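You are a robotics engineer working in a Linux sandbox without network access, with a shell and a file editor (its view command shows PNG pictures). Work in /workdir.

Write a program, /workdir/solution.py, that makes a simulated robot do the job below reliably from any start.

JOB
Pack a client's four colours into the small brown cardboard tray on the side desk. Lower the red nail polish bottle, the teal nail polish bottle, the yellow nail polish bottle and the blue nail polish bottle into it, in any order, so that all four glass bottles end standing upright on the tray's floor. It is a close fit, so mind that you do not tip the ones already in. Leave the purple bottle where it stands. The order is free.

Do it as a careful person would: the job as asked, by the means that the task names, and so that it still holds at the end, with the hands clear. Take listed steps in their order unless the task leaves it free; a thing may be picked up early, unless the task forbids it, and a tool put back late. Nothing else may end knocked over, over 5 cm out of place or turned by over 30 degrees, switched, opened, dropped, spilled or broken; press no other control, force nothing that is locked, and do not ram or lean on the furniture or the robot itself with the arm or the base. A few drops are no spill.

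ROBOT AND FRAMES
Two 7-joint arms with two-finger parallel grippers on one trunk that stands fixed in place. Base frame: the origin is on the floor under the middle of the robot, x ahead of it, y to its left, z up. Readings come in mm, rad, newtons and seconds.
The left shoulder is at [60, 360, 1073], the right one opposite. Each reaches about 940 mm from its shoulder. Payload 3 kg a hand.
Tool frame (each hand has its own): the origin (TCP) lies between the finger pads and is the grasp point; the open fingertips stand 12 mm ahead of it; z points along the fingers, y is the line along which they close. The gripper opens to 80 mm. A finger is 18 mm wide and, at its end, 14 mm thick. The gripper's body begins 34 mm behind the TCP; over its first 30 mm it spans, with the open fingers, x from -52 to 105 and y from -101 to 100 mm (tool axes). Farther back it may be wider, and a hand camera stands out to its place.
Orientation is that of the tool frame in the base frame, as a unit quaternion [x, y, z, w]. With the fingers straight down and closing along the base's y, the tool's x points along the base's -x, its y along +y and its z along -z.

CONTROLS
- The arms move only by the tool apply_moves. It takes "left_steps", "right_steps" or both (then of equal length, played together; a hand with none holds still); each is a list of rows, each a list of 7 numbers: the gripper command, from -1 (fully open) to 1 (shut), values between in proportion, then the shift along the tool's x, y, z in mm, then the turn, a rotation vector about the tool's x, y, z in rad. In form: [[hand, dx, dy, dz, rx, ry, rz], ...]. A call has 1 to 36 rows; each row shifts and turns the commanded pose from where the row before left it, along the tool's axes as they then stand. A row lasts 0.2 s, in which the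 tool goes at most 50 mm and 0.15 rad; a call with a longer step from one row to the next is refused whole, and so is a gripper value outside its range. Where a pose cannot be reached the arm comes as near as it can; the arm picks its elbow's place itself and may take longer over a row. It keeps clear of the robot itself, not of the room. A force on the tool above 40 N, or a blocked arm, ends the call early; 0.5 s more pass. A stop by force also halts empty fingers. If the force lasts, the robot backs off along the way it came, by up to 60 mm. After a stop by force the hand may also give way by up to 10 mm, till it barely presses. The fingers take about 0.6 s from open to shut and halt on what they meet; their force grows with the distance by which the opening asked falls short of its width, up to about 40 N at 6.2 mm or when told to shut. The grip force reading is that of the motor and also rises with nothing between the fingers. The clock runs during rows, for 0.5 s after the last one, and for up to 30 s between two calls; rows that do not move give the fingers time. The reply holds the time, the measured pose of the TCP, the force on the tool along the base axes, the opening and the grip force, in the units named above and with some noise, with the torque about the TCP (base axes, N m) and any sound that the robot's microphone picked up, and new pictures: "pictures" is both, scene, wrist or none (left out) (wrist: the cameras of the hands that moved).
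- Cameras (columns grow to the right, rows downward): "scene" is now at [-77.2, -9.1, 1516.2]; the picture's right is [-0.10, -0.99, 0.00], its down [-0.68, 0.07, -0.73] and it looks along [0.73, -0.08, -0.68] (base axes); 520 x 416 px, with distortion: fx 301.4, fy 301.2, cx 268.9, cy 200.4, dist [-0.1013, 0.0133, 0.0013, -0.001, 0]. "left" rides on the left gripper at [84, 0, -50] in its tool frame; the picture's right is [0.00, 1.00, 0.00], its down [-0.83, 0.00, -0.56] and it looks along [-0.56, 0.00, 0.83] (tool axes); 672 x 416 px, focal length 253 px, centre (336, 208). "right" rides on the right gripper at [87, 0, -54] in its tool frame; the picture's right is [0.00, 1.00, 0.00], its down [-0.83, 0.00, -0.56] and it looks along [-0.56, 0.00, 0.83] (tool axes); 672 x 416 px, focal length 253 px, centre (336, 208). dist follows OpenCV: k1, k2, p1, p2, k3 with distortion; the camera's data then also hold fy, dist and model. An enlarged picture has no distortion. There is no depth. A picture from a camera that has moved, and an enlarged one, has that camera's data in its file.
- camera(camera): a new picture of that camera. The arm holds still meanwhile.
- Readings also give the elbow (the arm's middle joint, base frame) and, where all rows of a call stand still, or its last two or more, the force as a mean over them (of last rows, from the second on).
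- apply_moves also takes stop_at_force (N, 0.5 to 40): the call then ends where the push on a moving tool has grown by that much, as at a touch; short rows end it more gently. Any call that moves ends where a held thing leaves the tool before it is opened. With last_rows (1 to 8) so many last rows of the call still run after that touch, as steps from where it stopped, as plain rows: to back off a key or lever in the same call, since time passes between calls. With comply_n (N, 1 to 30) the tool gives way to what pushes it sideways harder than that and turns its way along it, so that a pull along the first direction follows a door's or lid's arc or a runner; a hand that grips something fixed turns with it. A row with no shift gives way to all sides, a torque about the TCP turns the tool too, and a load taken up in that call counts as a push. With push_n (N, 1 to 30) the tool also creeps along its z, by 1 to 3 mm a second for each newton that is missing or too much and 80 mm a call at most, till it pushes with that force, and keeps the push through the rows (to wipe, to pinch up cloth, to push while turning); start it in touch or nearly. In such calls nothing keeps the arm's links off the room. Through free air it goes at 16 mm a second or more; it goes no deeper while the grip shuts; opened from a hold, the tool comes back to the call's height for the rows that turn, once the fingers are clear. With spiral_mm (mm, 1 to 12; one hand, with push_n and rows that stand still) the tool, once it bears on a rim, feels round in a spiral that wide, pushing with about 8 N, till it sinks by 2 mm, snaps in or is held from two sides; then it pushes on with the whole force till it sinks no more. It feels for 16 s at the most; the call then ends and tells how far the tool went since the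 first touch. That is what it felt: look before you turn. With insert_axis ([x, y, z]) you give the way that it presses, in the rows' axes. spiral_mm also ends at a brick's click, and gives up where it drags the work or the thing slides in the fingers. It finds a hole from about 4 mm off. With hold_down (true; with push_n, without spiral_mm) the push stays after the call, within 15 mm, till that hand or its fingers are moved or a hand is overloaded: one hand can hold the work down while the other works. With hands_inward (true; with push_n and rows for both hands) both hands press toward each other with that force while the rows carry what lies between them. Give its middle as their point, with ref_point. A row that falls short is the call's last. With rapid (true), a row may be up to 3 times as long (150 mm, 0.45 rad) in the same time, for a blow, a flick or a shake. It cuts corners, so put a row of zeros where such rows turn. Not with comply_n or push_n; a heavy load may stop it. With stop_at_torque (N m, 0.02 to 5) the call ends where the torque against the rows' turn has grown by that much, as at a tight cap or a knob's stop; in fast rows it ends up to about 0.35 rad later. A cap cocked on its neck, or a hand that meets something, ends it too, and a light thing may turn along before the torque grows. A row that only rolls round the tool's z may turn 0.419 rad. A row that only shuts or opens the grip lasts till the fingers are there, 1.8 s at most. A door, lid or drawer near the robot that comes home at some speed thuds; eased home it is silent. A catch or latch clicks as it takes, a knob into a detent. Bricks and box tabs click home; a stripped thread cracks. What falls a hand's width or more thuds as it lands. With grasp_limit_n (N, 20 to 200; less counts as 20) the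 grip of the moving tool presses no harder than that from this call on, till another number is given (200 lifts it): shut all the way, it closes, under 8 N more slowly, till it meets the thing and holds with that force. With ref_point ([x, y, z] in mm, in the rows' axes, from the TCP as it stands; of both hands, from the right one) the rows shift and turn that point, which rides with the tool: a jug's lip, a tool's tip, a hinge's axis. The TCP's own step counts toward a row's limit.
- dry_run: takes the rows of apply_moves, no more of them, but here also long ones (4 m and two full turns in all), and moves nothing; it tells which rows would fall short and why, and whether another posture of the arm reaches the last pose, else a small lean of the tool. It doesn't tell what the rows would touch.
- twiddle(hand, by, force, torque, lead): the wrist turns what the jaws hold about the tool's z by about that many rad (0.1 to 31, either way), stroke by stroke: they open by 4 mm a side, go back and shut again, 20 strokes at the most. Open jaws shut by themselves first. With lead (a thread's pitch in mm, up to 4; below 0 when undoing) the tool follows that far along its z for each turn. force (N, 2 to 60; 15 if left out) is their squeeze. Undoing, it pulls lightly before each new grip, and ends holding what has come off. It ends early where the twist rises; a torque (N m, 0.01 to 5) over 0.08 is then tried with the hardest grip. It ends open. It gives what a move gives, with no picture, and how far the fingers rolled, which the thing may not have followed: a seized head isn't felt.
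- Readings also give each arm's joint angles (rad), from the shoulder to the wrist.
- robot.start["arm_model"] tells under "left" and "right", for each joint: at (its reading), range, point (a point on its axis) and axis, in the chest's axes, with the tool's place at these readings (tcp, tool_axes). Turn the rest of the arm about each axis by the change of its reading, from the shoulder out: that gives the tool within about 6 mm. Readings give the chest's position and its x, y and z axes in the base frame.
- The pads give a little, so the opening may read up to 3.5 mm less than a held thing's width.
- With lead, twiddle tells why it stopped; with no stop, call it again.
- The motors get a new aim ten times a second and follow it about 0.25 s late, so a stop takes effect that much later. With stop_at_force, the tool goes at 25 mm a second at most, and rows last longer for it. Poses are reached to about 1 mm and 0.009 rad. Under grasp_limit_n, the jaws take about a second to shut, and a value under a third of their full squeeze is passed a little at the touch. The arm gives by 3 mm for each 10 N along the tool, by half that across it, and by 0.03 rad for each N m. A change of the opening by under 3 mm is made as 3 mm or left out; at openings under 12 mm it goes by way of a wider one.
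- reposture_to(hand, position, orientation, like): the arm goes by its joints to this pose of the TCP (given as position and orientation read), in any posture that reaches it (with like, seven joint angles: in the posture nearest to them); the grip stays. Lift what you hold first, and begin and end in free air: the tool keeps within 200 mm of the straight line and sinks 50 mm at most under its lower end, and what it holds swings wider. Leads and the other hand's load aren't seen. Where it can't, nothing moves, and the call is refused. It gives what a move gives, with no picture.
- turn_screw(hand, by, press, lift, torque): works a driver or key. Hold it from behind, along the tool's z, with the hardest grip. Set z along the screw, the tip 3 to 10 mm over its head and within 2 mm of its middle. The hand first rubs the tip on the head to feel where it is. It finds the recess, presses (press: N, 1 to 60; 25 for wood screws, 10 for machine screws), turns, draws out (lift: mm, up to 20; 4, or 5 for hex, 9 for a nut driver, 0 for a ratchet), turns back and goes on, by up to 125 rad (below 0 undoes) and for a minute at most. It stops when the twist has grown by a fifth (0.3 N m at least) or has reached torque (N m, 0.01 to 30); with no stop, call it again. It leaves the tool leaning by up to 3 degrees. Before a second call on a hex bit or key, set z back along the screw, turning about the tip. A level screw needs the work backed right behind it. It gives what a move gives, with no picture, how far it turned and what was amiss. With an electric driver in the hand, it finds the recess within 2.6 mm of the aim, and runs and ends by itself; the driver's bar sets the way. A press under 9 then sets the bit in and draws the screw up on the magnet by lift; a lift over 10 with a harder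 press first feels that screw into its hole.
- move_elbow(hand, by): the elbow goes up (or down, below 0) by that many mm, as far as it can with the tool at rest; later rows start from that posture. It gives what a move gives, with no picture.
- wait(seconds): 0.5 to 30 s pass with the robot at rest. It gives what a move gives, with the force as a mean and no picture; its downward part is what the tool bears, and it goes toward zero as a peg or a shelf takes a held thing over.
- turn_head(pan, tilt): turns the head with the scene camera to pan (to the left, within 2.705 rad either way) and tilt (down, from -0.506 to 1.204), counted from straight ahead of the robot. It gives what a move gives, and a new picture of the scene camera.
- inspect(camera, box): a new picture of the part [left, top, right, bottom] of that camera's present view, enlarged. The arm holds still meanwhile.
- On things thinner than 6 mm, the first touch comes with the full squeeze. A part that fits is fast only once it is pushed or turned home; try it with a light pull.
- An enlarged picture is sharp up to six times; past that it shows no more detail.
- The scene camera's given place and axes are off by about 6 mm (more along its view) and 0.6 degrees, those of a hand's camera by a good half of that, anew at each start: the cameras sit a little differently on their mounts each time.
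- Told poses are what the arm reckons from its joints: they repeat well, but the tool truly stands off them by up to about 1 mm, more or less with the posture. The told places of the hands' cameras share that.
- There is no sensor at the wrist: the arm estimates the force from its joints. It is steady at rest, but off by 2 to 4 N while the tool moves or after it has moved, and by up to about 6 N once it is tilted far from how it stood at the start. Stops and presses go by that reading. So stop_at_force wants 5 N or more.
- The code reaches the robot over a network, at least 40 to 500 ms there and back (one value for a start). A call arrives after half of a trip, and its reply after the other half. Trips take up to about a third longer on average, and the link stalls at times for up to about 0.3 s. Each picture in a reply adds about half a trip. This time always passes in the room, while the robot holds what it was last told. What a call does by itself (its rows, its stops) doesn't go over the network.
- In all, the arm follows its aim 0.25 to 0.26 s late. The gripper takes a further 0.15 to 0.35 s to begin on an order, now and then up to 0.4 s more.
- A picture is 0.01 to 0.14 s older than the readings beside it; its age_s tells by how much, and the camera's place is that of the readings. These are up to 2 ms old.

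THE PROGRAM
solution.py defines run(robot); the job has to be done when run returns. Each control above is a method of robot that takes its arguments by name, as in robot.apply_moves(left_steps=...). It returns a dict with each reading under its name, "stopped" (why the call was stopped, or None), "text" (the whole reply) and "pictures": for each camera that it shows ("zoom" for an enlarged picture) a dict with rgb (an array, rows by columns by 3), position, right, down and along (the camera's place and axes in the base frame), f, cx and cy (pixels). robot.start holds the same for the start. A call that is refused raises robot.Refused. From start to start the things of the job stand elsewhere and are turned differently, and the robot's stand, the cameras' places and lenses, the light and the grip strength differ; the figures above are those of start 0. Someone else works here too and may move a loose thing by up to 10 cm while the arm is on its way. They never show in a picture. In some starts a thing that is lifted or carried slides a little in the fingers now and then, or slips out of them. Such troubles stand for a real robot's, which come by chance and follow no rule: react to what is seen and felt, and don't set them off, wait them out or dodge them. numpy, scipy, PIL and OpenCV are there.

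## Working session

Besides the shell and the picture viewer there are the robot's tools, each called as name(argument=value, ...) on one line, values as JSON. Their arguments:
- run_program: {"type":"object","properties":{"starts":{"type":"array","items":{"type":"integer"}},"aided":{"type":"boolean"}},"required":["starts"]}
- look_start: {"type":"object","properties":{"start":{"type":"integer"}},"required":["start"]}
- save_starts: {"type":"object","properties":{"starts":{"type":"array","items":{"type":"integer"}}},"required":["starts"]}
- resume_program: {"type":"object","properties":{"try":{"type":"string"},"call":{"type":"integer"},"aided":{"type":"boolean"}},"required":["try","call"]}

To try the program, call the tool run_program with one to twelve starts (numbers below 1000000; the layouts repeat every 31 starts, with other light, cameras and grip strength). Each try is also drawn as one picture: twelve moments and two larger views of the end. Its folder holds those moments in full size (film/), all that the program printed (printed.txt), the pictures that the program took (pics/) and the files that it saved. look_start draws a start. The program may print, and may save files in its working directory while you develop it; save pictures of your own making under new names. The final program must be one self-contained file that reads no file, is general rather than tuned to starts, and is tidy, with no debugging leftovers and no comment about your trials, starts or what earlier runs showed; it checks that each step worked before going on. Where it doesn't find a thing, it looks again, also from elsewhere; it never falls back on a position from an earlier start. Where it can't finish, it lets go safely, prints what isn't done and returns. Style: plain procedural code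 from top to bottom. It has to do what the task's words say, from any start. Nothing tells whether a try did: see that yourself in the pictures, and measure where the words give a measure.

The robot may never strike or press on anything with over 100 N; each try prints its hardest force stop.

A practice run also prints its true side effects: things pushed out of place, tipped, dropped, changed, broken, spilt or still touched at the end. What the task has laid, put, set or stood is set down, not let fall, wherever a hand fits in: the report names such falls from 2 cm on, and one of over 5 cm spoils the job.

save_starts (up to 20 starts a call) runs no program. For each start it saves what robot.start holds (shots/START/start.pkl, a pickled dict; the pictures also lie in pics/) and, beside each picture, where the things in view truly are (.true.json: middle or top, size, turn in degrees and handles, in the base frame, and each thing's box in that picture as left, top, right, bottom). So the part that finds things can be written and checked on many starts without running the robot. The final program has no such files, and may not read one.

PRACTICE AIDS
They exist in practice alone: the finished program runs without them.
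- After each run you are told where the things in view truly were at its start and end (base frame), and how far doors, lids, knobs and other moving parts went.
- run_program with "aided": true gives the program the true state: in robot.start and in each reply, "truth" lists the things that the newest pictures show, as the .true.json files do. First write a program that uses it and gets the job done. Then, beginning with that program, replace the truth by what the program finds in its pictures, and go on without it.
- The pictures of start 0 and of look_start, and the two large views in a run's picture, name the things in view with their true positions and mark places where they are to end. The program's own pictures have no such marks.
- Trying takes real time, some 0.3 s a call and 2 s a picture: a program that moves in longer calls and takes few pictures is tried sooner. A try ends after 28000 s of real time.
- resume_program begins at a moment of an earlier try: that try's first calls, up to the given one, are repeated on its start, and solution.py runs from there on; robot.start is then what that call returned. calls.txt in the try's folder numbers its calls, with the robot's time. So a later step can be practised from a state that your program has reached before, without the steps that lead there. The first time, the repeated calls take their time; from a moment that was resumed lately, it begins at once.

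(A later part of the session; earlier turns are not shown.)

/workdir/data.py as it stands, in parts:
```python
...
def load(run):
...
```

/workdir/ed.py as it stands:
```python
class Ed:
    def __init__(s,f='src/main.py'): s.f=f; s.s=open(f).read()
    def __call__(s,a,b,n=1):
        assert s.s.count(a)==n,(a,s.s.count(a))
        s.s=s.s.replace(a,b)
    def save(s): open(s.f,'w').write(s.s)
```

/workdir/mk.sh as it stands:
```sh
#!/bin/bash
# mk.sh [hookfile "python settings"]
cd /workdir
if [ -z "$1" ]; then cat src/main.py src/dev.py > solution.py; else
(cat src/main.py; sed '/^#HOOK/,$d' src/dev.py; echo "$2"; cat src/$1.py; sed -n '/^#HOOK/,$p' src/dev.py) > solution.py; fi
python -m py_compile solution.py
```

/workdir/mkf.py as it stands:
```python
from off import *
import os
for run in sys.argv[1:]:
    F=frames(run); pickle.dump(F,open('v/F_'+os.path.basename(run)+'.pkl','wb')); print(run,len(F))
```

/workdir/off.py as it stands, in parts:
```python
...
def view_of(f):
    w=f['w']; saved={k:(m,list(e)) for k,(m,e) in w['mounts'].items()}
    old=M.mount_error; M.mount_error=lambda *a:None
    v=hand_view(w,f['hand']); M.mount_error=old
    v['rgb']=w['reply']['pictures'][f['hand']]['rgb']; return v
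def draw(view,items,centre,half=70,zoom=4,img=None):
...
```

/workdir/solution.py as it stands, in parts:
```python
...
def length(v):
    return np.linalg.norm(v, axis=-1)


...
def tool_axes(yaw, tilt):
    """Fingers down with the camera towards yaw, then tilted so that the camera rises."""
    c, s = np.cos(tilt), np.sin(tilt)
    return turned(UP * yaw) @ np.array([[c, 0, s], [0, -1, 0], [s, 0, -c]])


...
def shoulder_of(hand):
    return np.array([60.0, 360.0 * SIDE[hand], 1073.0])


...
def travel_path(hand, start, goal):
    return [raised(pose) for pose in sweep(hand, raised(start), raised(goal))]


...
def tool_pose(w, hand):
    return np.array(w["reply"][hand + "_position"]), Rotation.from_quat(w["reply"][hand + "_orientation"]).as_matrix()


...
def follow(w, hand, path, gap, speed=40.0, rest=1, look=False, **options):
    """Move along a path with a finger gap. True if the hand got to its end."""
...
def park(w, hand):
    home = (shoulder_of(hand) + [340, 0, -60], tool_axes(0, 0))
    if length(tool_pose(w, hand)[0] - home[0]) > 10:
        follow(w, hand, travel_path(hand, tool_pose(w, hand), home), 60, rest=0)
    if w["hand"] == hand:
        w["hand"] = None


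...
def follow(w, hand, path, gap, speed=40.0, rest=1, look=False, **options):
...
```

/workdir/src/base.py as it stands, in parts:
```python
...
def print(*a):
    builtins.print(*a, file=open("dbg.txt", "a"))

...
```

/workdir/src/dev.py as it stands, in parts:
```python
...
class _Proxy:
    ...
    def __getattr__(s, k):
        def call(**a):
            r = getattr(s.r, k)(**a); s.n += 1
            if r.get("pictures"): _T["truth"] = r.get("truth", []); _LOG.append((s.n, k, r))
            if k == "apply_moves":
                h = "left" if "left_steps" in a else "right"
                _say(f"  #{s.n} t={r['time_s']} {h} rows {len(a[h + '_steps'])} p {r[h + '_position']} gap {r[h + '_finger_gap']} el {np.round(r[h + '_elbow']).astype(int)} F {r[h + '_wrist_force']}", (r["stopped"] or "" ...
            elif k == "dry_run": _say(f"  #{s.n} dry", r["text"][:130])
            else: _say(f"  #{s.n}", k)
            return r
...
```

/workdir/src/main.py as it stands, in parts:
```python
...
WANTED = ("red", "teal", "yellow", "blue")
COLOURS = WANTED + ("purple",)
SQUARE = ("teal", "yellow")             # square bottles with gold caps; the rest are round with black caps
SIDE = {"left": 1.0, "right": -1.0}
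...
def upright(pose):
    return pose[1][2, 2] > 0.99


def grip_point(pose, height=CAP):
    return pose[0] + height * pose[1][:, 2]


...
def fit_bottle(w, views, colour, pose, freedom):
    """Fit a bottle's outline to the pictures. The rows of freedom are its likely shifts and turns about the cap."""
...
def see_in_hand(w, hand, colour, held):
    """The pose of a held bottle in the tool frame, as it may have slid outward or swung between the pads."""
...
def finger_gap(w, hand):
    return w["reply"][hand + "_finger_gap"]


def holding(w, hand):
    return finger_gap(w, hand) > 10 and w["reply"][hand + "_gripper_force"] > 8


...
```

```bash
cd /workdir; cat > /tmp/e1.py <<'E'
import sys; sys.path.insert(0,'/workdir')
from ed import Ed
rep=Ed()
rep('''def park(w, hand):
    home = (shoulder_of(hand) + [340, 0, -60], tool_axes(0, 0))
    if length(tool_pose(w, hand)[0] - home[0]) > 10:
        follow(w, hand, travel_path(hand, tool_pose(w, hand), home), 60, rest=0)
''','''def park(w, hand):
    """Take a hand back to its own side, with the elbow up."""
    home = (shoulder_of(hand) + [340, 0, -60], tool_axes(0, 0))
    if length(tool_pose(w, hand)[0] - home[0]) > 10:
        arrived = follow(w, hand, travel_path(hand, tool_pose(w, hand), home), 60, rest=0)
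        sag = shoulder_of(hand)[2] + 300 - w["reply"][hand + "_elbow"][2]
        if arrived and sag > 30:
            w["reply"] = w["robot"].move_elbow(hand=hand, by=float(sag))
''')
rep.save()
E
python /tmp/e1.py; sed -i 's/            else: _say(f"  #{s.n}", k)/            elif k == "move_elbow": _say(f"  #{s.n}", k, a, r["time_s"], r[a["hand"] + "_position"], r[a["hand"] + "_elbow"], r[a["hand"] + "_joint angles"])\n&/' src/dev.py; ./mk.sh hook_drop "SEED=0; RANGE=(5,60)"; cp solution.py /tmp/sol_a.py;  ./mk.sh hook_drop "SEED=1; RANGE=(0,22)"
```

```text
(no output)
```

run_program(starts=[26,28,29,30], aided=true)

```text
start 26: the program ran to its end; ended at 275 s after 101 calls; force stops 0; side effects: desk polish tipped; picture: runs/017_start26/film.png
truly, at the start (base frame, mm): nail polish bottle middle [786.0, 192.0, 789.0], turned -45.0 degrees; trinket tray top [786.0, 23.0, 773.0], turned -47.0 degrees; nail polish bottle middle [680.0, 129.0, 789.0], turned -45.0 degrees; nail polish bottle middle [617.0, 23.0, 789.0], turned -45.0 degrees; nail polish bottle middle [687.0, -91.0, 789.0], turned -45.0 degrees; nail polish bottle cap middle [687.0, -91.0, 826.0], turned -45.0 degrees; nail polish bottle cap middle [617.0, 23.0, 826.0], turned -45.0 degrees; nail polish bottle cap middle [850.0, -140.0, 826.0], turned -45.0 degrees; nail polish bottle middle [850.0, -140.0, 789.0], turned -45.0 degrees; trinket tray middle [786.0, 23.0, 788.0], turned -45.0 degrees; nail polish bottle cap middle [680.0, 129.0, 826.0], turned -45.0 degrees; nail polish bottle cap middle [786.0, 192.0, 826.0], turned -45.0 degrees
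truly, at the end (base frame, mm): nail polish bottle middle [783.0, 60.0, 788.0], turned -45.0 degrees; trinket tray top [787.0, 23.0, 773.0], turned -47.0 degrees; nail polish bottle middle [680.0, 129.0, 789.0], turned -45.0 degrees; nail polish bottle middle [819.0, 20.0, 792.0], turned -44.0 degrees; nail polish bottle middle [790.0, -10.0, 792.0], turned -41.0 degrees; nail art chest first left drawer middle [424.0, -667.0, 907.0], slid to 0.0 (shut 0.0, open 92.0); nail art chest second left drawer middle [424.0, -667.0, 858.0], slid to 0.0 (shut 0.0, open 92.0); nail art chest third left drawer middle [424.0, -667.0, 809.0], slid to 0.0 (shut 0.0, open 92.0); nail art chest first centre drawer middle [355.0, -736.0, 907.0], slid to 0.0 (shut 0.0, open 92.0); nail art chest fourth left drawer middle [424.0, -667.0, 760.0], slid to -0.0 (shut 0.0, open 92.0); nail polish bottle cap middle [680.0, 129.0, 826.0], turned -45.0 degrees; nail art chest second centre drawer middle [355.0, -736.0, 858.0], slid to 0.0 (shut 0.0, open 92.0); nail art chest middle [361.0, -742.0, 840.0], turned -135.0 degrees; nail art chest third centre drawer middle [355.0, -736.0, 809.0], slid to 0.0 (shut 0.0, open 92.0)
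truly, parts that move: nail art chest first left drawer slides from 0 (shut) to 92 (open) mm: 0 at the start, 0 to 0 on the way, 0 at the end; nail art chest second left drawer slides from 0 (shut) to 92 (open) mm: 0 at the start, 0 to 0 on the way, 0 at the end; nail art chest third left drawer slides from 0 (shut) to 92 (open) mm: 0 at the start, 0 to 0 on the way, 0 at the end; nail art chest fourth left drawer slides from 0 (shut) to 92 (open) mm: -0 at the start, -0 to -0 on the way, -0 at the end; nail art chest first centre drawer slides from 0 (shut) to 92 (open) mm: 0 at the start, 0 to 0 on the way, 0 at the end; nail art chest second centre drawer slides from 0 (shut) to 92 (open) mm: 0 at the start, 0 to 0 on the way, 0 at the end; nail art chest third centre drawer slides from 0 (shut) to 92 (open) mm: 0 at the start, 0 to 0 on the way, 0 at the end
The red bottle slipped out of the fingers.
The yellow bottle slipped out of the fingers.
Not seen standing in the tray: red, teal

start 28: the program ran to its end; ended at 299 s after 104 calls; force stops 0; side effects: desk polish tipped; picture: runs/017_start28/film.png
truly, at the start (base frame, mm): nail polish bottle middle [821.0, 227.0, 789.0], turned -45.0 degrees; trinket tray top [821.0, 58.0, 773.0], turned -47.0 degrees; nail polish bottle middle [715.0, 164.0, 789.0], turned -45.0 degrees; nail polish bottle middle [651.0, 58.0, 789.0], turned -45.0 degrees; nail polish bottle middle [722.0, -56.0, 789.0], turned -45.0 degrees; nail polish bottle cap middle [722.0, -56.0, 826.0], turned -45.0 degrees; nail polish bottle cap middle [651.0, 58.0, 826.0], turned -45.0 degrees; nail polish bottle cap middle [885.0, -105.0, 826.0], turned -45.0 degrees; nail polish bottle cap middle [715.0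, 164.0, 826.0], turned -45.0 degrees; nail polish bottle middle [885.0, -105.0, 789.0], turned -45.0 degrees; trinket tray middle [821.0, 58.0, 788.0], turned -45.0 degrees; nail polish bottle cap middle [821.0, 227.0, 826.0], turned -45.0 degrees
truly, at the end (base frame, mm): nail polish bottle middle [865.0, 45.0, 792.0], turned -62.0 degrees; trinket tray top [821.0, 57.0, 773.0], turned -47.0 degrees; nail polish bottle middle [815.0, 90.0, 794.0], turned -42.0 degrees; nail polish bottle middle [787.0, 61.0, 792.0], turned -48.0 degrees; nail polish bottle middle [825.0, 24.0, 792.0], turned -10.0 degrees; nail art chest first left drawer middle [425.0, -666.0, 907.0], slid to 0.0 (shut 0.0, open 92.0); nail art chest second left drawer middle [425.0, -666.0, 858.0], slid to 0.0 (shut 0.0, open 92.0); nail art chest third left drawer middle [425.0, -666.0, 809.0], slid to 0.0 (shut 0.0, open 92.0); nail art chest first centre drawer middle [355.0, -736.0, 907.0], slid to 0.0 (shut 0.0, open 92.0); nail art chest fourth left drawer middle [425.0, -666.0, 760.0], slid to -0.0 (shut 0.0, open 92.0); nail art chest second centre drawer middle [355.0, -736.0, 858.0], slid to 0.0 (shut 0.0, open 92.0); nail art chest middle [361.0, -742.0, 840.0], turned -135.0 degrees; nail art chest third centre drawer middle [355.0, -736.0, 809.0], slid to 0.0 (shut 0.0, open 92.0)
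truly, parts that move: nail art chest second left drawer slides from 0 (shut) to 92 (open) mm: 0 at the start, 0 to 0 on the way, 0 at the end; nail art chest third left drawer slides from 0 (shut) to 92 (open) mm: 0 at the start, 0 to 0 on the way, 0 at the end; nail art chest fourth left drawer slides from 0 (shut) to 92 (open) mm: -0 at the start, -0 to -0 on the way, -0 at the end; nail art chest first left drawer slides from 0 (shut) to 92 (open) mm: 0 at the start, 0 to 0 on the way, 0 at the end; nail art chest first centre drawer slides from 0 (shut) to 92 (open) mm: 0 at the start, 0 to 0 on the way, 0 at the end; nail art chest second centre drawer slides from 0 (shut) to 92 (open) mm: 0 at the start, 0 to 0 on the way, 0 at the end; nail art chest third centre drawer slides from 0 (shut) to 92 (open) mm: 0 at the start, 0 to 0 on the way, 0 at the end
The teal bottle slipped out of the fingers.
Not seen standing in the tray: red, teal

start 29: the program ran to its end; ended at 317 s after 121 calls; force stops 0; side effects: none; picture: runs/017_start29/film.png
truly, at the start (base frame, mm): nail polish bottle middle [821.0, 227.0, 789.0], turned -45.0 degrees; trinket tray top [821.0, 57.0, 773.0], turned -47.0 degrees; nail polish bottle middle [715.0, 163.0, 789.0], turned -45.0 degrees; nail polish bottle middle [651.0, 57.0, 789.0], turned -45.0 degrees; nail polish bottle middle [722.0, -56.0, 789.0], turned -45.0 degrees; nail polish bottle cap middle [722.0, -56.0, 826.0], turned -45.0 degrees; nail polish bottle cap middle [651.0, 57.0, 826.0], turned -45.0 degrees; nail polish bottle cap middle [715.0, 163.0, 826.0], turned -45.0 degrees; nail polish bottle cap middle [885.0, -105.0, 826.0], turned -45.0 degrees; nail polish bottle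 middle [885.0, -105.0, 789.0], turned -45.0 degrees; trinket tray middle [821.0, 57.0, 788.0], turned -45.0 degrees; nail polish bottle cap middle [821.0, 227.0, 826.0], turned -45.0 degrees
truly, at the end (base frame, mm): nail polish bottle middle [831.0, 28.0, 792.0], turned -37.0 degrees; trinket tray top [824.0, 61.0, 773.0], turned -48.0 degrees; nail polish bottle middle [821.0, 95.0, 792.0], turned -48.0 degrees; nail polish bottle middle [791.0, 66.0, 792.0], turned -39.0 degrees; nail polish bottle middle [858.0, 58.0, 792.0], turned 51.0 degrees; nail art chest first left drawer middle [424.0, -667.0, 907.0], slid to 0.0 (shut 0.0, open 92.0); nail art chest second left drawer middle [424.0, -667.0, 858.0], slid to 0.0 (shut 0.0, open 92.0); nail art chest third left drawer middle [424.0, -667.0, 809.0], slid to 0.0 (shut 0.0, open 92.0); nail art chest first centre drawer middle [355.0, -736.0, 907.0], slid to 0.0 (shut 0.0, open 92.0); nail art chest fourth left drawer middle [424.0, -667.0, 760.0], slid to -0.0 (shut 0.0, open 92.0); nail art chest second centre drawer middle [355.0, -736.0, 858.0], slid to 0.0 (shut 0.0, open 92.0); nail art chest middle [361.0, -742.0, 840.0], turned -135.0 degrees; nail art chest third centre drawer middle [355.0, -736.0, 809.0], slid to 0.0 (shut 0.0, open 92.0)
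truly, parts that move: nail art chest first left drawer slides from 0 (shut) to 92 (open) mm: 0 at the start, 0 to 0 on the way, 0 at the end; nail art chest second left drawer slides from 0 (shut) to 92 (open) mm: 0 at the start, 0 to 0 on the way, 0 at the end; nail art chest third left drawer slides from 0 (shut) to 92 (open) mm: 0 at the start, 0 to 0 on the way, 0 at the end; nail art chest fourth left drawer slides from 0 (shut) to 92 (open) mm: -0 at the start, -0 to -0 on the way, -0 at the end; nail art chest first centre drawer slides from 0 (shut) to 92 (open) mm: 0 at the start, 0 to 0 on the way, 0 at the end; nail art chest second centre drawer slides from 0 (shut) to 92 (open) mm: 0 at the start, 0 to 0 on the way, 0 at the end; nail art chest third centre drawer slides from 0 (shut) to 92 (open) mm: 0 at the start, 0 to 0 on the way, 0 at the end
The blue bottle slipped out of the fingers.
All four bottles stand in the tray.

start 30: the program ran to its end; ended at 324 s after 110 calls; force stops 0; side effects: desk polish tipped; picture: runs/017_start30/film.png
truly, at the start (base frame, mm): nail polish bottle middle [821.0, 227.0, 789.0], turned -45.0 degrees; trinket tray top [821.0, 57.0, 773.0], turned -47.0 degrees; nail polish bottle middle [715.0, 163.0, 789.0], turned -45.0 degrees; nail polish bottle middle [651.0, 57.0, 789.0], turned -45.0 degrees; nail polish bottle middle [722.0, -56.0, 789.0], turned -45.0 degrees; nail polish bottle cap middle [722.0, -56.0, 826.0], turned -45.0 degrees; nail polish bottle cap middle [651.0, 57.0, 826.0], turned -45.0 degrees; nail polish bottle cap middle [715.0, 163.0, 826.0], turned -45.0 degrees; nail polish bottle cap middle [885.0, -105.0, 826.0], turned -45.0 degrees; trinket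 tray middle [821.0, 57.0, 788.0], turned -45.0 degrees; nail polish bottle middle [885.0, -105.0, 789.0], turned -45.0 degrees; nail polish bottle cap middle [821.0, 227.0, 826.0], turned -45.0 degrees
truly, at the end (base frame, mm): nail polish bottle middle [863.0, 38.0, 792.0], turned -33.0 degrees; trinket tray top [825.0, 55.0, 773.0], turned -47.0 degrees; nail polish bottle middle [820.0, 74.0, 787.0], turned 146.0 degrees; nail polish bottle middle [651.0, 57.0, 789.0], turned -45.0 degrees; nail polish bottle middle [743.0, -64.0, 789.0], turned -10.0 degrees; nail art chest first left drawer middle [424.0, -667.0, 907.0], slid to 0.0 (shut 0.0, open 92.0); nail art chest second left drawer middle [424.0, -667.0, 858.0], slid to 0.0 (shut 0.0, open 92.0); nail art chest third left drawer middle [424.0, -667.0, 809.0], slid to 0.0 (shut 0.0, open 92.0); nail art chest first centre drawer middle [355.0, -736.0, 907.0], slid to 0.0 (shut 0.0, open 92.0); nail art chest fourth left drawer middle [424.0, -667.0, 760.0], slid to -0.0 (shut 0.0, open 92.0); nail art chest second centre drawer middle [355.0, -736.0, 858.0], slid to 0.0 (shut 0.0, open 92.0); nail art chest middle [361.0, -742.0, 840.0], turned -135.0 degrees; nail art chest third centre drawer middle [355.0, -736.0, 809.0], slid to 0.0 (shut 0.0, open 92.0); nail polish bottle cap middle [651.0, 57.0, 826.0], turned -45.0 degrees
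truly, parts that move: nail art chest first left drawer slides from 0 (shut) to 92 (open) mm: 0 at the start, 0 to 0 on the way, 0 at the end; nail art chest second left drawer slides from 0 (shut) to 92 (open) mm: 0 at the start, 0 to 0 on the way, 0 at the end; nail art chest third left drawer slides from 0 (shut) to 92 (open) mm: 0 at the start, 0 to 0 on the way, 0 at the end; nail art chest fourth left drawer slides from 0 (shut) to 92 (open) mm: -0 at the start, -0 to -0 on the way, -0 at the end; nail art chest first centre drawer slides from 0 (shut) to 92 (open) mm: 0 at the start, 0 to 0 on the way, 0 at the end; nail art chest second centre drawer slides from 0 (shut) to 92 (open) mm: 0 at the start, 0 to 0 on the way, 0 at the end; nail art chest third centre drawer slides from 0 (shut) to 92 (open) mm: 0 at the start, 0 to 0 on the way, 0 at the end
The teal bottle slipped out of the fingers.
Not seen standing in the tray: teal, yellow, blue
```

```bash
cd /workdir; for s in 26 28 30; do echo == $s; sed 's/ el \[[^]]*\] F \[[^]]*\]//' runs/017_start$s/dbg.txt | grep -v "^tray True\|^  #.*\(rows\|turn_head\|inspect\|every row\)\|height\|^observe\|purple" | sed -n '7,52p' | cut -c1-125; done
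```

```text
== 26
      blue [687.7 -90.7 789. ] tilt 0 head 0 | err [0.7 0.3 0. ] tilt 0 yaw -45.0
PLAN ('red', 'left', 0, (58.0, 0.0), '[819.6  19.1 792. ] tilt 0 head -45', [(3, 21), (-1, 21)]) 0.4s
      red [786.4 192.1 789. ] tilt 0 head 0 | err [0.4 0.1 0. ] tilt 0 yaw -45.0
in hand red [785.7 192.7 836.5] tilt 1 head 0 | err [-0.3 -0.3  0.5] tilt 1 yaw -45.0 grip at 57.0
FORCED DROP 1 22
  #17 wait
      red [781.9  59.  788. ] tilt 90 head -134 | err [-0.1 -1.   0. ] tilt 90 yaw -45.0
      teal [681. 128. 789.] tilt 0 head 45 | err [ 1. -1.  0.] tilt 0 yaw -45.0
      blue [688.1 -90.5 789. ] tilt 0 head 0 | err [1.1 0.5 0. ] tilt 0 yaw -45.0
PLAN ('yellow', 'left', 0, (58.0, 0.0), '[820.   19.4 792. ] tilt 0 head -45', [(7, 21), (-1, 21)]) 0.3s
      yellow [617.2  22.  789. ] tilt 0 head 55 | err [ 0.2 -1.   0. ] tilt 0 yaw -45.0
  #27 wait
      teal [680.2 128.2 789. ] tilt 0 head 45 | err [ 0.2 -0.8  0. ] tilt 0 yaw -45.0
      yellow [614.   20.4 789. ] tilt 0 head 50 | err [ 0.  -0.6  0. ] tilt 0 yaw -37.0
PLAN ('yellow', 'left', 0, (58.0, 0.0), '[820.   19.4 792. ] tilt 0 head -45', [(1, 21), (-11, 21)]) 0.3s
      yellow [613.4  20.3 789. ] tilt 0 head 59 | err [-0.6 -0.7  0. ] tilt 0 yaw -37.0
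in hand yellow [613.5  20.1 834.9] tilt 1 head 56 | err [ 0.5 -0.9 -0.1] tilt 0 yaw -37.0 grip at 58.5
in hand yellow [820.4  19.3 830.5] tilt 1 head 47 | err [ 6.4 -3.7  6.5] tilt 1 yaw -48.0 grip at 63.8
touch 6.5
  #39 camera
in hand yellow [819.3  20.4 798.9] tilt 1 head 44 | err [ 5.3 -2.6  6.9] tilt 0 yaw -48.0 grip at 63.4
in hand yellow [818.8  19.6 835.1] tilt 1 head 45 | err [ 5.8 -3.4  6.1] tilt 1 yaw -48.0 grip at 63.8
in hand yellow [613.5  21.6 837.6] tilt 0 head 49 | err [ 6.5 -3.4  6.6] tilt 1 yaw -44.0 grip at 63.8
touch 6.9
  #43 camera
in hand yellow [612.5  21.5 796.5] tilt 2 head 47 | err [ 4.5 -2.5  7.5] tilt 1 yaw -44.0 grip at 63.3
      red [788.4  55.7 788. ] tilt 90 head -137 | err [ 5.4 -4.3  0. ] tilt 90 yaw -45.0
      teal [683.5 124.7 789. ] tilt 0 head -26 | err [ 3.5 -4.3  0. ] tilt 0 yaw -45.0
      yellow [612.3  18.4 789. ] tilt 0 head 46 | err [ 5.3 -5.6  0. ] tilt 0 yaw -44.0
      blue [694.6 -96.  789. ] tilt 0 head 0 | err [ 7.6 -5.   0. ] tilt 0 yaw -45.0
      red [782.6  60.  788. ] tilt 90 head -134 | err [-0.4  0.   0. ] tilt 90 yaw -45.0
      blue [687.8 -90.4 789. ] tilt 0 head 0 | err [0.8 0.6 0. ] tilt 0 yaw -45.0
PLAN ('yellow', 'left', 0, (58.0, 0.0), '[820.   19.3 792. ] tilt 0 head -45', [(7, 21), (-1, 21)]) 0.3s
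      yellow [607.7  23.  789. ] tilt 0 head 54 | err [ 0.7 -1.   0. ] tilt 0 yaw -44.0
in hand yellow [608.1  23.1 837.1] tilt 0 head 51 | err [ 1.1 -0.9  1.1] tilt 0 yaw -43.0 grip at 56.4
in hand yellow [820.6  19.  835.6] tilt 0 head 49 | err [ 1.6 -1.   1.6] tilt 1 yaw -44.0 grip at 56.3
touch 1.6
PLAN ('blue', 'right', 1, (58.0, 0.0), '[791.   -9.7 792. ] tilt 0 head -45', [(3, 14), (1, 14)]) 0.3s
      blue [687.3 -90.7 789. ] tilt 0 head 0 | err [0.3 0.3 0. ] tilt 0 yaw -45.0
in hand blue [687.6 -91.  835.4] tilt 0 head -0 | err [ 0.6 -0.  -0.6] tilt 1 yaw -45.0 grip at 58.7
in hand blue [790.4  -9.3 836.7] tilt 1 head 5 | err [ 0.4 -0.3 -0.3] tilt 0 yaw -40.0 grip at 58.6
touch -0.4
PLAN None 0.2s
      red [781.5  59.6 788. ] tilt 90 head -133 | err [-1.5 -0.4  0. ] tilt 90 yaw -45.0
      teal [679.5 128.9 789. ] tilt 0 head 45 | err [-0.5 -0.1  0. ] tilt 0 yaw -45.0
      yellow [819.3  19.5 792. ] tilt 0 head 45 | err [ 0.3 -0.5  0. ] tilt 0 yaw -44.0
== 28
PLAN ('red', 'left', 0, (58.0, 0.0), '[854.3  54.5 792. ] tilt 0 head -45', [(0, 28), (-4, 28)]) 0.4s
      red [820.5 227.5 789. ] tilt 0 head 0 | err [-0.5  0.5  0. ] tilt 0 yaw -45.0
in hand red [819.8 227.4 835.6] tilt 1 head -1 | err [-1.2  0.4  0.6] tilt 0 yaw -46.0 grip at 58.2
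in hand red [854.5  54.4 838.4] tilt 3 head -15 | err [-1.5  1.4  2.4] tilt 0 yaw -60.0 grip at 56.2
touch 1.9
PLAN ('blue', 'left', 1, (58.0, 0.0), '[825.1  25.4 792. ] tilt 0 head -45', [(2, 21), (29, 21)]) 0.2s
      blue [722.3 -55.6 789. ] tilt 0 head 0 | err [0.3 0.4 0. ] tilt 0 yaw -45.0
in hand blue [722.6 -55.5 835.6] tilt 0 head 0 | err [ 0.6  0.5 -0.4] tilt 0 yaw -45.0 grip at 58.7
in hand blue [824.6  24.6 836.2] tilt 0 head 35 | err [-0.4  0.6  0.2] tilt 0 yaw -10.0 grip at 58.6
touch -0.2
PLAN ('teal', 'left', 2, (58.0, 0.0), '[817.5  90.2 792. ] tilt 0 head -45', [(-3, 14), (-15, 14)]) 0.2s
      teal [714.8 163.5 789. ] tilt 0 head -35 | err [-0.2 -0.5  0. ] tilt 0 yaw -45.0
in hand teal [715.5 163.1 837. ] tilt 0 head -38 | err [0.5 0.1 1. ] tilt 0 yaw -45.0 grip at 57.1
FORCED DROP 3 4
  #40 wait
      red [864.7  45.3 792. ] tilt 0 head 0 | err [-0.3  0.3  0. ] tilt 0 yaw -62.0
      teal [812.2  91.8 794.2] tilt 64 head -41 | err [-2.8  1.8  0.2] tilt 64 yaw -42.0
      blue [825.1  24.1 792. ] tilt 0 head 0 | err [0.1 0.1 0. ] tilt 0 yaw -10.0
PLAN ('yellow', 'left', 3, (58.0, 0.0), '[788.4  62.1 792. ] tilt 0 head -46', [(15, 7), (7, 7)]) 0.2s
      yellow [651.4  57.8 789. ] tilt 0 head 55 | err [ 0.4 -0.2  0. ] tilt 0 yaw -45.0
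in hand yellow [652.1  57.5 834.4] tilt 1 head 49 | err [ 0.1 -0.5 -1.6] tilt 0 yaw -45.0 grip at 59.4
in hand yellow [788.5  62.2 835.9] tilt 1 head 45 | err [ 0.5  0.2 -1.1] tilt 1 yaw -49.0 grip at 58.9
touch -1.0
      red [864.7  45.3 792. ] tilt 0 head 0 | err [-0.3  0.3  0. ] tilt 0 yaw -62.0
      teal [811.6  93.1 793.8] tilt 64 head -42 | err [-3.4  3.1 -0.2] tilt 64 yaw -42.0
      yellow [786.7  61.6 792. ] tilt 0 head 54 | err [-0.3  0.6  0. ] tilt 0 yaw -48.0
      blue [825.   23.7 792. ] tilt 0 head 0 | err [-0.  -0.3  0. ] tilt 0 yaw -10.0
PLAN None 0.2s
      red [864.8  45.6 792. ] tilt 0 head 0 | err [-0.2  0.6  0. ] tilt 0 yaw -62.0
      teal [812.1  93.3 793.7] tilt 65 head -43 | err [-2.9  3.3 -0.3] tilt 64 yaw -42.0
      yellow [786.4  61.6 792. ] tilt 0 head 45 | err [-0.6  0.6  0. ] tilt 0 yaw -48.0
      blue [825.4  24.3 792. ] tilt 0 head 0 | err [0.4 0.3 0. ] tilt 0 yaw -10.0
PLAN None 0.2s
      red [671.6 290.9 785. ] tilt 90 head -147 | err [-143.4  200.9   -9. ] tilt 64 yaw -42.0
      teal [843.7 102.2 785.5] tilt 90 head -116 | err [28.7 12.2 -8.5] tilt 64 yaw -42.0
      yellow [795.   68.3 792. ] tilt 0 head 54 | err [8.  7.3 0. ] tilt 0 yaw -48.0
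      blue [834.5  31.  792. ] tilt 0 head 0 | err [9.5 7.  0. ] tilt 0 yaw -10.0
      teal [811.6  92.9 793.6] tilt 65 head -42 | err [-3.4  2.9 -0.4] tilt 64 yaw -42.0
      yellow [786.3  61.7 792. ] tilt 0 head 48 | err [-0.7  0.7  0. ] tilt 0 yaw -48.0
      blue [825.5  24.3 792. ] tilt 0 head 0 | err [0.5 0.3 0. ] tilt 0 yaw -10.0
      teal [817.3  84.  793.2] tilt 67 head -39 | err [ 2.3 -6.  -0.8] tilt 64 yaw -42.0
      yellow [787.1  60.7 792. ] tilt 0 head 38 | err [ 0.1 -0.3  0. ] tilt 0 yaw -48.0
      blue [826.2  23.  792. ] tilt 0 head 0 | err [ 1.2 -1.   0. ] tilt 0 yaw -10.0
      red [671.5 290.8 785. ] tilt 90 head -148 | err [-143.5  200.8   -9. ] tilt 64 yaw -42.0
      teal [843.7 102.  785.5] tilt 90 head -117 | err [28.7 12.  -8.5] tilt 64 yaw -42.0
      yellow [795.2  67.9 792. ] tilt 0 head 50 | err [8.2 6.9 0. ] tilt 0 yaw -48.0
== 30
PLAN ('red', 'left', 0, (58.0, 0.0), '[854.5  54.1 792. ] tilt 0 head -45', [(0, 28), (-4, 28)]) 0.4s
      red [821.4 227.2 789. ] tilt 0 head 0 | err [0.4 0.2 0. ] tilt 0 yaw -45.0
in hand red [819.5 227.4 836.4] tilt 2 head 0 | err [-0.5  0.4  1.4] tilt 0 yaw -45.0 grip at 57.5
in hand red [853.7  54.4 837.6] tilt 1 head -15 | err [-1.3  0.4  0.6] tilt 1 yaw -60.0 grip at 57.5
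touch 0.7
PLAN ('blue', 'left', 1, (58.0, 0.0), '[825.3  25.7 792. ] tilt 0 head -45', [(2, 21), (29, 21)]) 0.2s
      blue [722.6 -55.8 789. ] tilt 0 head 0 | err [0.6 0.2 0. ] tilt 0 yaw -45.0
in hand blue [722.1 -56.1 836.6] tilt 0 head 0 | err [ 0.1 -0.1 -0.4] tilt 0 yaw -45.0 grip at 57.2
in hand blue [825.7  25.8 835.4] tilt 1 head 35 | err [-0.3 -0.2  0.4] tilt 1 yaw -10.0 grip at 57.2
touch 0.3
PLAN ('teal', 'left', 2, (58.0, 0.0), '[817.6  90.3 792. ] tilt 0 head -44', [(-5, 14), (-15, 14)]) 0.2s
      teal [715.2 163.9 789. ] tilt 0 head -36 | err [0.2 0.9 0. ] tilt 0 yaw -45.0
in hand teal [715.4 163.3 835.7] tilt 1 head -37 | err [ 0.4  0.3 -0.3] tilt 0 yaw -45.0 grip at 58.3
FORCED DROP 3 17
  #40 wait
      teal [815.8  83.4 794.2] tilt 63 head -49 | err [-2.2  2.4 -0.8] tilt 62 yaw -50.0
      yellow [655.  59. 789.] tilt 0 head 124 | err [4. 2. 0.] tilt 0 yaw -45.0
      blue [825.4  23.6 792. ] tilt 0 head 0 | err [ 0.4 -0.4  0. ] tilt 0 yaw -10.0
      red [865.4  45.1 792. ] tilt 0 head 0 | err [0.4 0.1 0. ] tilt 0 yaw -61.0
      teal [814.7  84.7 792.7] tilt 68 head -50 | err [-3.3  3.7 -2.3] tilt 62 yaw -50.0
      blue [825.1  23.5 792. ] tilt 0 head 0 | err [ 0.1 -0.5  0. ] tilt 0 yaw -10.0
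PLAN ('blue', 'right', None, (58.0, 0.0), '[742.  -62.7 789. ] tilt 0 head 0', [(7, 28), (4, 28)]) 5.7s
      blue [824.9  24.8 792. ] tilt 0 head 0 | err [-0.1  0.8  0. ] tilt 0 yaw -10.0
in hand blue [824.4  24.6 837.5] tilt 1 head -0 | err [-0.6  0.6  1.5] tilt 0 yaw -10.0 grip at 57.3
in hand blue [742.2 -62.3 835.2] tilt 1 head -0 | err [0.2 0.7 1.2] tilt 0 yaw -10.0 grip at 57.4
touch 0.9
      yellow [651.3  58.9 789. ] tilt 0 head 45 | err [0.3 1.9 0. ] tilt 0 yaw -45.0
      blue [743.3 -62.7 789. ] tilt 0 head 0 | err [0.3 1.3 0. ] tilt 0 yaw -10.0
PLAN ('teal', 'left', None, (58.0, 0.0), '[621.6 -62.3 782.5] tilt 90 head 150', [(151, 23), (7, 1)]) 3.3s
      teal [817.7  82.4 792.7] tilt 68 head -52 | err [-0.3  1.4 -2.3] tilt 62 yaw -50.0
      red [866.5  44.8 792. ] tilt 0 head 0 | err [ 0.5 -0.2  0. ] tilt 0 yaw -61.0
      teal [817.1  82.8 794.7] tilt 62 head -50 | err [-0.9  1.8 -0.3] tilt 62 yaw -51.0
      blue [743.8 -62.5 789. ] tilt 0 head 0 | err [0.8 1.5 0. ] tilt 0 yaw -10.0
PLAN ('teal', 'left', None, (58.0, 0.3), '[622.3 -62.3 782.5] tilt 90 head 150', [(166, 31), (7, 10)]) 3.0s
      teal [818.6  82.3 794.7] tilt 62 head -53 | err [ 0.6  1.3 -0.3] tilt 62 yaw -51.0
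      red [863.9  37.7 792. ] tilt 0 head 0 | err [ 0.9 -0.3  0. ] tilt 0 yaw -33.0
      teal [820.5  73.6 785.5] tilt 90 head -67 | err [ 0.5 -0.4 -1.5] tilt 90 yaw 146.0
      blue [743.7 -62.4 789. ] tilt 0 head 0 | err [0.7 1.6 0. ] tilt 0 yaw -10.0
PLAN None 0.2s
      red [863.9  38.2 792. ] tilt 0 head 0 | err [0.9 0.2 0. ] tilt 0 yaw -33.0
      teal [820.6  76.4 785.5] tilt 90 head -69 | err [ 0.6  2.4 -1.5] tilt 90 yaw 146.0
      blue [743.9 -62.4 789. ] tilt 0 head 0 | err [0.9 1.6 0. ] tilt 0 yaw -10.0
PLAN None 0.2s
      red [657.  290.9 785. ] tilt 90 head 171 | err [  6.  233.9  -4. ] tilt 0 yaw -45.0
      teal [816.5  84.5 785.5] tilt 90 head -72 | err [-3.5 10.5 -1.5] tilt 90 yaw 146.0
      yellow [644.2  66.8 789. ] tilt 0 head 44 | err [-6.8  9.8  0. ] tilt 0 yaw -45.0
```

```bash
cd /workdir; export OMP_NUM_THREADS=1; python mkf.py runs/017_start26 runs/017_start30 runs/017_start28; cat > /tmp/s1.py <<'E'
import sys; sys.path.insert(0,'/workdir')
from off import *
rows=[]
for run,c,ns in (('017_start26','yellow',(35,36,39,41)),):
  for f in pickle.load(open(f'v/F_{run}.pkl','rb')):
    if f['n'] in ns and holding(f['w'],f['hand']) and len(rows)<4:
        v=view_of(f); w=f['w']; b=w['bottles'][c]; p,R=tool_pose(w,f['hand'])
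        held=((b[0]-p)@R,R.T@b[1]); w2=dict(w,bottles=dict(w['bottles']))
        print(f['n'],'cap point in tool',(grip_point(b)-p)@R,'world',grip_point(b)-p, finger_gap(w,f['hand']))
        rows.append(cv2.resize(draw(v,[(c,b,(0,255,0))],b[0]+40*b[1][:,2],100,2),(300,300)))
save('v/a.png',[rows])
E
python /tmp/s1.py; grep -n "#3[3-9] \|#4[0-5] " runs/017_start26/dbg.txt | cut -c1-190
cat > /tmp/s4.py <<'E'
import sys; sys.path.insert(0,'/workdir')
from off import *
import pickle
# all true slides between consecutive in-hand pictures
for d in sorted(glob.glob('runs/0*')):
    try: log=pickle.load(open(d+'/log.pkl','rb'))
    except Exception: continue
    prev=None
    for it in log:
        r=it[-1]
        hs=[h for h in SIDE if h in r.get('pictures',{}) and h+'_finger_gap' in r and 12<r[h+'_finger_gap']<19 and r[h+'_gripper_force']>8]
        if not hs: prev=None; continue
        h=hs[0]; p,R=tool_pose(dict(reply=r),h)
        caps=[np.array(t['centre'])-p for t in r.get('truth',[]) if t['name']=='nail polish bottle cap']
        if not caps: continue
        c=min(caps,key=length)
        if length(c)>30: continue
        q=c@R
        ref=prev if prev is not None else np.array([0,0,-2.])@R
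        if length(q-ref)>4.5 and R[2,2]<-.85: print(d[5:],it[0],'first' if prev is None else 'later','tool',np.round(q-ref,1),'world',np.round(R@(q-ref),1),'tilt',round(np.degrees(np.arccos(-R[2,2]))))
        prev=q
E
python /tmp/s4.py
```

```text
runs/017_start26 38
runs/017_start30 48
runs/017_start28 50
35 cap point in tool [-0.34488916 -0.56819999  0.29698524] world [ 0.1  0.6 -0.4] 16.0
36 cap point in tool [-10.58226619   0.76455259   9.11817425] world [ -5.9   3.1 -12.3] 16.0
41 cap point in tool [-11.28509694   0.37408793   8.94855549] world [ -6.5   3.4 -12.4] 16.0
75:  #33 t=89.7 left rows 10 p [613.6, 20.3, 828.1] gap 33.9 el [ 254  214 1291] F [-0.2, 0.0, -2.3]  PIC
76:  #34 t=91.4 left rows 1 p [613.6, 20.3, 828.2] gap 16.0 el [ 254  214 1291] F [-0.4, -0.1, -2.1]  
78:  #35 t=92.9 left rows 4 p [612.9, 20.4, 874.4] gap 16.0 el [ 234  227 1316] F [0.9, 0.8, -2.7]  PIC
83:  #36 t=98.1 left rows 19 p [819.9, 19.9, 875.3] gap 16.0 el [ 341  229 1176] F [-0.4, -1.6, -2.6]  PIC
87:  #37 t=101.2 left rows 9 p [818.7, 19.7, 843.4] gap 16.0 el [ 346  227 1158] F [-0.5, -0.6, 1.4]  
88:  #38 t=103.0 left rows 8 p [819.6, 19.9, 843.3] gap 16.0 el [ 346  227 1159] F [0.0, 0.1, 0.1] stopped in row 6 (left hand): the force on the tool changed by as much as was asked; the co
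90:  #39 camera
93:  #40 t=104.6 left rows 3 p [818.1, 19.8, 879.9] gap 16.0 el [ 340  230 1181] F [1.2, -0.8, -0.5]  PIC
97:  #41 t=109.5 left rows 19 p [613.5, 21.6, 882.4] gap 16.0 el [ 232  233 1320] F [0.7, -0.5, -2.7]  PIC
100:  #42 t=113.0 left rows 11 p [613.7, 20.8, 840.7] gap 16.0 el [ 252  223 1298] F [0.2, -0.1, -1.3] stopped in row 11 (left hand): the force on the tool changed by as much as was asked; t
102:  #43 camera
104:  #44 t=114.6 left rows 15 p [613.2, 20.6, 840.6] gap 16.0 el [ 252  223 1299] F [0.1, 0.0, 0.2] stopped in row 3 (left hand): the force on the tool changed by as much as was asked; the 
105:  #45 t=116.1 left rows 3 p [613.2, 20.6, 840.6] gap 25.7 el [ 252  223 1299] F [0.5, -0.7, -0.9]  Traceback (most recent call last):
  File "/tmp/s4.py", line 10, in <module>
    r=it[-1]
      ~~^^^^
KeyError: -1
```

View /workdir/v/a.png

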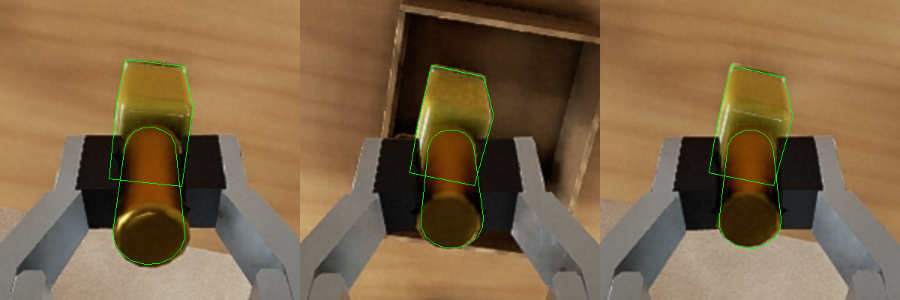

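```bash
cd /workdir; export OMP_NUM_THREADS=1; sed -i 's/r=it\[-1\]/r=it[-1] if isinstance(it,(list,tuple)) else it\n        if not isinstance(r,dict): continue/; s/print(d\[5:\],it\[0\]/print(d[5:],it[0] if isinstance(it,tuple) else ""/' /tmp/s4.py; python /tmp/s4.py 2>&1 | tail -30
```

```text
010_start8 162 first tool [-16.1   0.1   8.6] world [13.8 11.2 -4.2] tilt 15
013_start15 91 later tool [-5.  -0.2 12.2] world [ -3.5  -0.1 -12.7] tilt 7
016_start24 37 first tool [ 1.6 -0.1  4.5] world [ 1.  -1.4 -4.5] tilt 10
017_start26 36 later tool [-10.3  -0.1   9.9] world [ -5.    3.5 -12.9] tilt 21
017_start26 40 first tool [-9.9  0.3  8.9] world [ -5.1   3.2 -11.9] tilt 21
```

```bash
cd /workdir; export OMP_NUM_THREADS=1; cat > ev8.py <<'E'
from off import *
from multiprocessing import Pool
def job(p):
    out=[]; rng=np.random.default_rng(0)
    for f in pickle.load(open(p,'rb')):
        w=f['w']; h=f['hand']; p,R=tool_pose(w,h)
        if not holding(w,h) or finger_gap(w,h)>20: continue
        c=min(COLOURS,key=lambda c:length(grip_point(w['bottles'][c])-p)); b=w['bottles'][c]
        if length(grip_point(b)-p)>30 or not upright(b) or R[2,2]>-.8 or c not in f['seen']: continue
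        v=view_of(f); axis=b[1][:,2]; still=np.zeros(3); side=np.cross(R[:,1],-axis); side*=np.sign(side@R[:,0])
        res=[]
        for mode,(sw,lat) in enumerate(((.03,0),(.03,6),(0,6))):
            freedom=np.reshape([(6*axis,still),(still,sw*R[:,1]),(lat*side,still)]+[(still,.2*axis)]*(c in SQUARE),(-1,6))
            g=(b[0]+(lat>0)*(rng.normal(0,4)*side+rng.normal(0,3)*axis),b[1])
            fit=fit_bottle(w,[v],c,g,freedom); d=fit['pose'][0]-b[0]
            res+=[d@side,d@axis,fit['gain']]
        out.append((f['run'],f['n'],c,length(grip_point(b)-p),*res))
    return out
if __name__=='__main__':
    R=sum(Pool(2).map(job,sorted(glob.glob('v/F_01[1-9]*.pkl'))),[]); pickle.dump(R,open('v/ev8.pkl','wb'))
    for c in WANTED:
        a=np.array([r[4:] for r in R if r[2]==c]); print(c,len(a))
        for m in range(3): print('   ',m,np.round(a[:,3*m:3*m+2].mean(0),1),np.round(a[:,3*m:3*m+2].std(0),1),np.round(abs(a[:,3*m:3*m+2]).max(0),1),np.round(np.percentile(a[:,3*m+2]/a[:,2],[50,95,100]),3))
    for r in R:
        if r[3]>6: print(r[:3],np.round(r[3:],1))
E
time python ev8.py
```

```text
red 40
    0 [-0.5  0.5] [0.6 1.1] [1.7 5.9] [1. 1. 1.]
    1 [-1.3 -0.9] [2.2 2.1] [6.7 8. ] [1.001 1.027 1.043]
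    2 [-1.2 -0.8] [2. 2.] [6.2 8.1] [1.001 1.026 1.04 ]
teal 35
    0 [ 0.5 -0.2] [0.6 0.7] [1.7 1.6] [1. 1. 1.]
    1 [1.3 1. ] [1.1 1.2] [3.2 3.4] [1.005 1.012 1.014]
    2 [1.5 1.1] [1.  1.3] [3.3 3.3] [1.004 1.012 1.015]
yellow 39
    0 [ 0.6 -0.5] [0.4 0.9] [1.6 2.2] [1. 1. 1.]
    1 [2.5 1.6] [1.3 1.5] [4.8 4.5] [1.007 1.013 1.019]
    2 [2.7 1.7] [1.3 1.4] [6.2 4.9] [1.007 1.013 1.02 ]
blue 40
    0 [ 0.2 -0.3] [0.4 0.6] [1.1 1.6] [1. 1. 1.]
    1 [0.8 0.6] [0.8 0.7] [2.4 2.4] [1.002 1.105 1.165]
    2 [1.  0.6] [0.9 0.8] [3.2 3.3] [1.001 1.105 1.206]
('runs/013_start15', 91, 'blue') [ 1.2300e+01 -2.0000e-01 -6.0000e-01  3.8372e+03  2.0000e-01  2.0000e-01
  3.8454e+03  8.0000e-01  3.0000e-01  3.8391e+03]
('runs/017_start26', 36, 'yellow') [ 1.4000e+01  9.0000e-01 -5.0000e-01  3.0137e+03  2.2000e+00  1.4000e+00
  3.0318e+03  2.5000e+00  2.3000e+00  3.0365e+03]
('runs/017_start26', 40, 'yellow') [ 1.3300e+01  7.0000e-01 -3.0000e-01  2.9522e+03  3.1000e+00  3.3000e+00
  2.9719e+03  2.2000e+00  2.2000e+00  2.9686e+03]
('runs/017_start26', 41, 'yellow') [ 1.4400e+01  7.0000e-01 -1.3000e+00  2.7904e+03  1.5000e+00  2.0000e-01
  2.8011e+03  1.9000e+00  9.0000e-01  2.8039e+03]
real	0m16.506s
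user	0m29.872s
sys	0m0.989s
```

```bash
cd /workdir; export OMP_NUM_THREADS=1; cat > /tmp/e1.py <<'E'
import sys; sys.path.insert(0,'/workdir')
from ed import Ed
rep=Ed()
rep('''    if fits:
        foot, axes = max(fits, key=lambda fit: fit["gain"])["pose"]
    w["bottles"][colour] = foot, axes
''','''    pose = max(fits, key=lambda fit: fit["gain"])["pose"] if fits else (foot, axes)
    if (foot - pose[0]) @ axis > 3:
        pose = fit_bottle(w, [view], colour, pose, np.vstack([freedom, [*np.cross(R[:, 1], 6 * axis), *still]]))["pose"]
    w["bottles"][colour] = foot, axes = pose
''')
rep('''as it may have slid outward or swung between the pads."""''','''as it may have swung between the pads, or slid outward and with that sideways."""''')
rep('''    if holding(w, hand) and above > 6:''','''    if holding(w, hand) and above > 8:''')
rep('''    if not holding(w, hand) or above > 6:''','''    if not holding(w, hand) or above > 8:''')
rep.save()
E
python /tmp/e1.py; cat > ev4.py <<'E'
from off import *
from multiprocessing import Pool
def job(p):
    out=[]; rng=np.random.default_rng(0)
    for f in pickle.load(open(p,'rb')):
        w=f['w']; h=f['hand']; p,R=tool_pose(w,h)
        if not holding(w,h) or finger_gap(w,h)>20: continue
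        c=min(COLOURS,key=lambda c:length(grip_point(w['bottles'][c])-p)); b=w['bottles'][c]
        if length(grip_point(b)-p)>30 or not upright(b) or R[2,2]>-.8 or c not in f['seen']: continue
        axis=b[1][:,2]; side=np.cross(R[:,1],-axis); side*=np.sign(side@R[:,0])
        for k,(slide,lat) in enumerate(((0,0),(6,3),(12,7),(12,-7),(12,0))):
            g=b[0]+axis*(slide+rng.normal(0,.5))+side*(lat+rng.normal(0,.7))
            w2=dict(w,bottles=dict(w['bottles']))
            v,got=see_in_hand(w2,h,c,((g-p)@R,R.T@b[1])); d=w2['bottles'][c][0]-b[0]
            out.append((f['run'],f['n'],c,k,d@side,d@axis))
    return out
if __name__=='__main__':
    R=sum(Pool(2).map(job,sorted(glob.glob('v/F_01[1-9]*.pkl'))),[])
    for c in WANTED:
      for s in range(5):
        a=np.array([r[4:] for r in R if r[2]==c and r[3]==s]); print(c,s,len(a),np.round(a.mean(0),1),np.round(a.std(0),1),np.round(abs(a).max(0),1))
E
time python ev4.py
```

```text
red 0 40 [-0.4  0.2] [0.6 0.6] [1.8 1.5]
red 1 40 [0.7 3. ] [1.2 1.7] [4.5 7. ]
red 2 40 [0.2 4.7] [3.  4.1] [ 7.1 14.4]
red 3 40 [-0.9 -2.8] [2.7 2.2] [7.4 6.8]
red 4 40 [-1.2 -0.2] [2.2 1.7] [6.4 7.8]
teal 0 35 [0.7 0.1] [0.7 0.8] [2.2 1.8]
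teal 1 35 [1.6 2.1] [1.2 1.3] [3.9 5.5]
teal 2 35 [1.4 3.3] [1.2 2.2] [ 4.  11.6]
teal 3 35 [ 2.1 -0.6] [1.5 1.4] [4.7 3.2]
teal 4 35 [1.7 1.2] [1.3 1.1] [4.3 3.3]
yellow 0 39 [ 0.5 -0.6] [0.7 1.1] [2.  2.8]
yellow 1 39 [3.2 2.2] [1.5 1.2] [6.4 4.4]
yellow 2 39 [4.3 3.4] [2.  1.5] [9.2 6.9]
yellow 3 39 [ 2.3 -0.7] [1.4 1.4] [5.4 3.2]
yellow 4 39 [2.8 1.3] [1.4 1.2] [6. 3.]
blue 0 40 [ 0.2 -0.3] [0.6 0.8] [1.6 2.3]
blue 1 40 [1.1 2.2] [0.7 1.3] [2.7 6.1]
blue 2 40 [1.2 4. ] [1.8 2.2] [ 6.1 11.4]
blue 3 40 [ 1.4 -1.5] [1.  1.2] [3.3 4.2]
blue 4 40 [0.8 0.5] [0.9 0.7] [2.3 2. ]
real	1m14.421s
user	2m23.693s
sys	0m0.938s
```

```bash
cd /workdir; export OMP_NUM_THREADS=1; cat > /tmp/e1.py <<'E'
import sys; sys.path.insert(0,'/workdir')
from ed import Ed
rep=Ed()
rep('''    if (foot - pose[0]) @ axis > 3:
        pose = fit_bottle(w, [view], colour, pose, np.vstack([freedom, [*np.cross(R[:, 1], 6 * axis), *still]]))["pose"]
''','''    if (foot - pose[0]) @ axis > 2.8:
        sight = (grip_point(pose, 40) - view["eye"]) / 5
        pose = fit_bottle(w, [view], colour, pose, np.vstack([freedom, [*sight, *still]]))["pose"]
''')
rep.save()
E
python /tmp/e1.py; time python ev4.py
```

```text
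red 0 40 [-0.4  0.2] [0.6 0.6] [1.8 1.5]
red 1 40 [0.5 2.8] [1.3 1.8] [4.5 7. ]
red 2 40 [-0.1  4.2] [3.1 4.4] [ 7.1 14.4]
red 3 40 [-0.6 -2.3] [2.9 2.5] [9.  8.7]
red 4 40 [-1.3 -0.5] [2.6 2.1] [7.8 9.5]
teal 0 35 [0.7 0.1] [0.7 0.8] [2.2 1.8]
teal 1 35 [1.5 2. ] [1.2 1.4] [3.9 5.5]
teal 2 35 [1.2 2.9] [1.3 2.4] [ 4.  11.6]
teal 3 35 [2.8 0.4] [1.3 1.1] [5.2 2.3]
teal 4 35 [1.8 1.4] [1.3 1.2] [4.5 4.2]
yellow 0 39 [ 0.5 -0.6] [0.7 1.1] [2.  2.8]
yellow 1 39 [3.5 2.4] [1.9 1.4] [7.3 5.1]
yellow 2 39 [4.  3.2] [2.4 1.7] [9.4 6.5]
yellow 3 39 [3.8 0.9] [1.6 1.3] [7.3 3.2]
yellow 4 39 [3.5 1.9] [1.7 1.4] [6.9 4.7]
blue 0 40 [ 0.2 -0.3] [0.6 0.8] [1.6 2.3]
blue 1 40 [0.9 1.9] [0.8 1.3] [2.7 6.1]
blue 2 40 [0.5 2.9] [1.4 2.3] [ 6.1 11.4]
blue 3 40 [ 1.9 -0.7] [1.1 1.2] [3.7 3.4]
blue 4 40 [0.9 0.7] [1.  0.7] [2.6 2.2]
real	1m12.871s
user	2m18.434s
sys	0m0.688s
```

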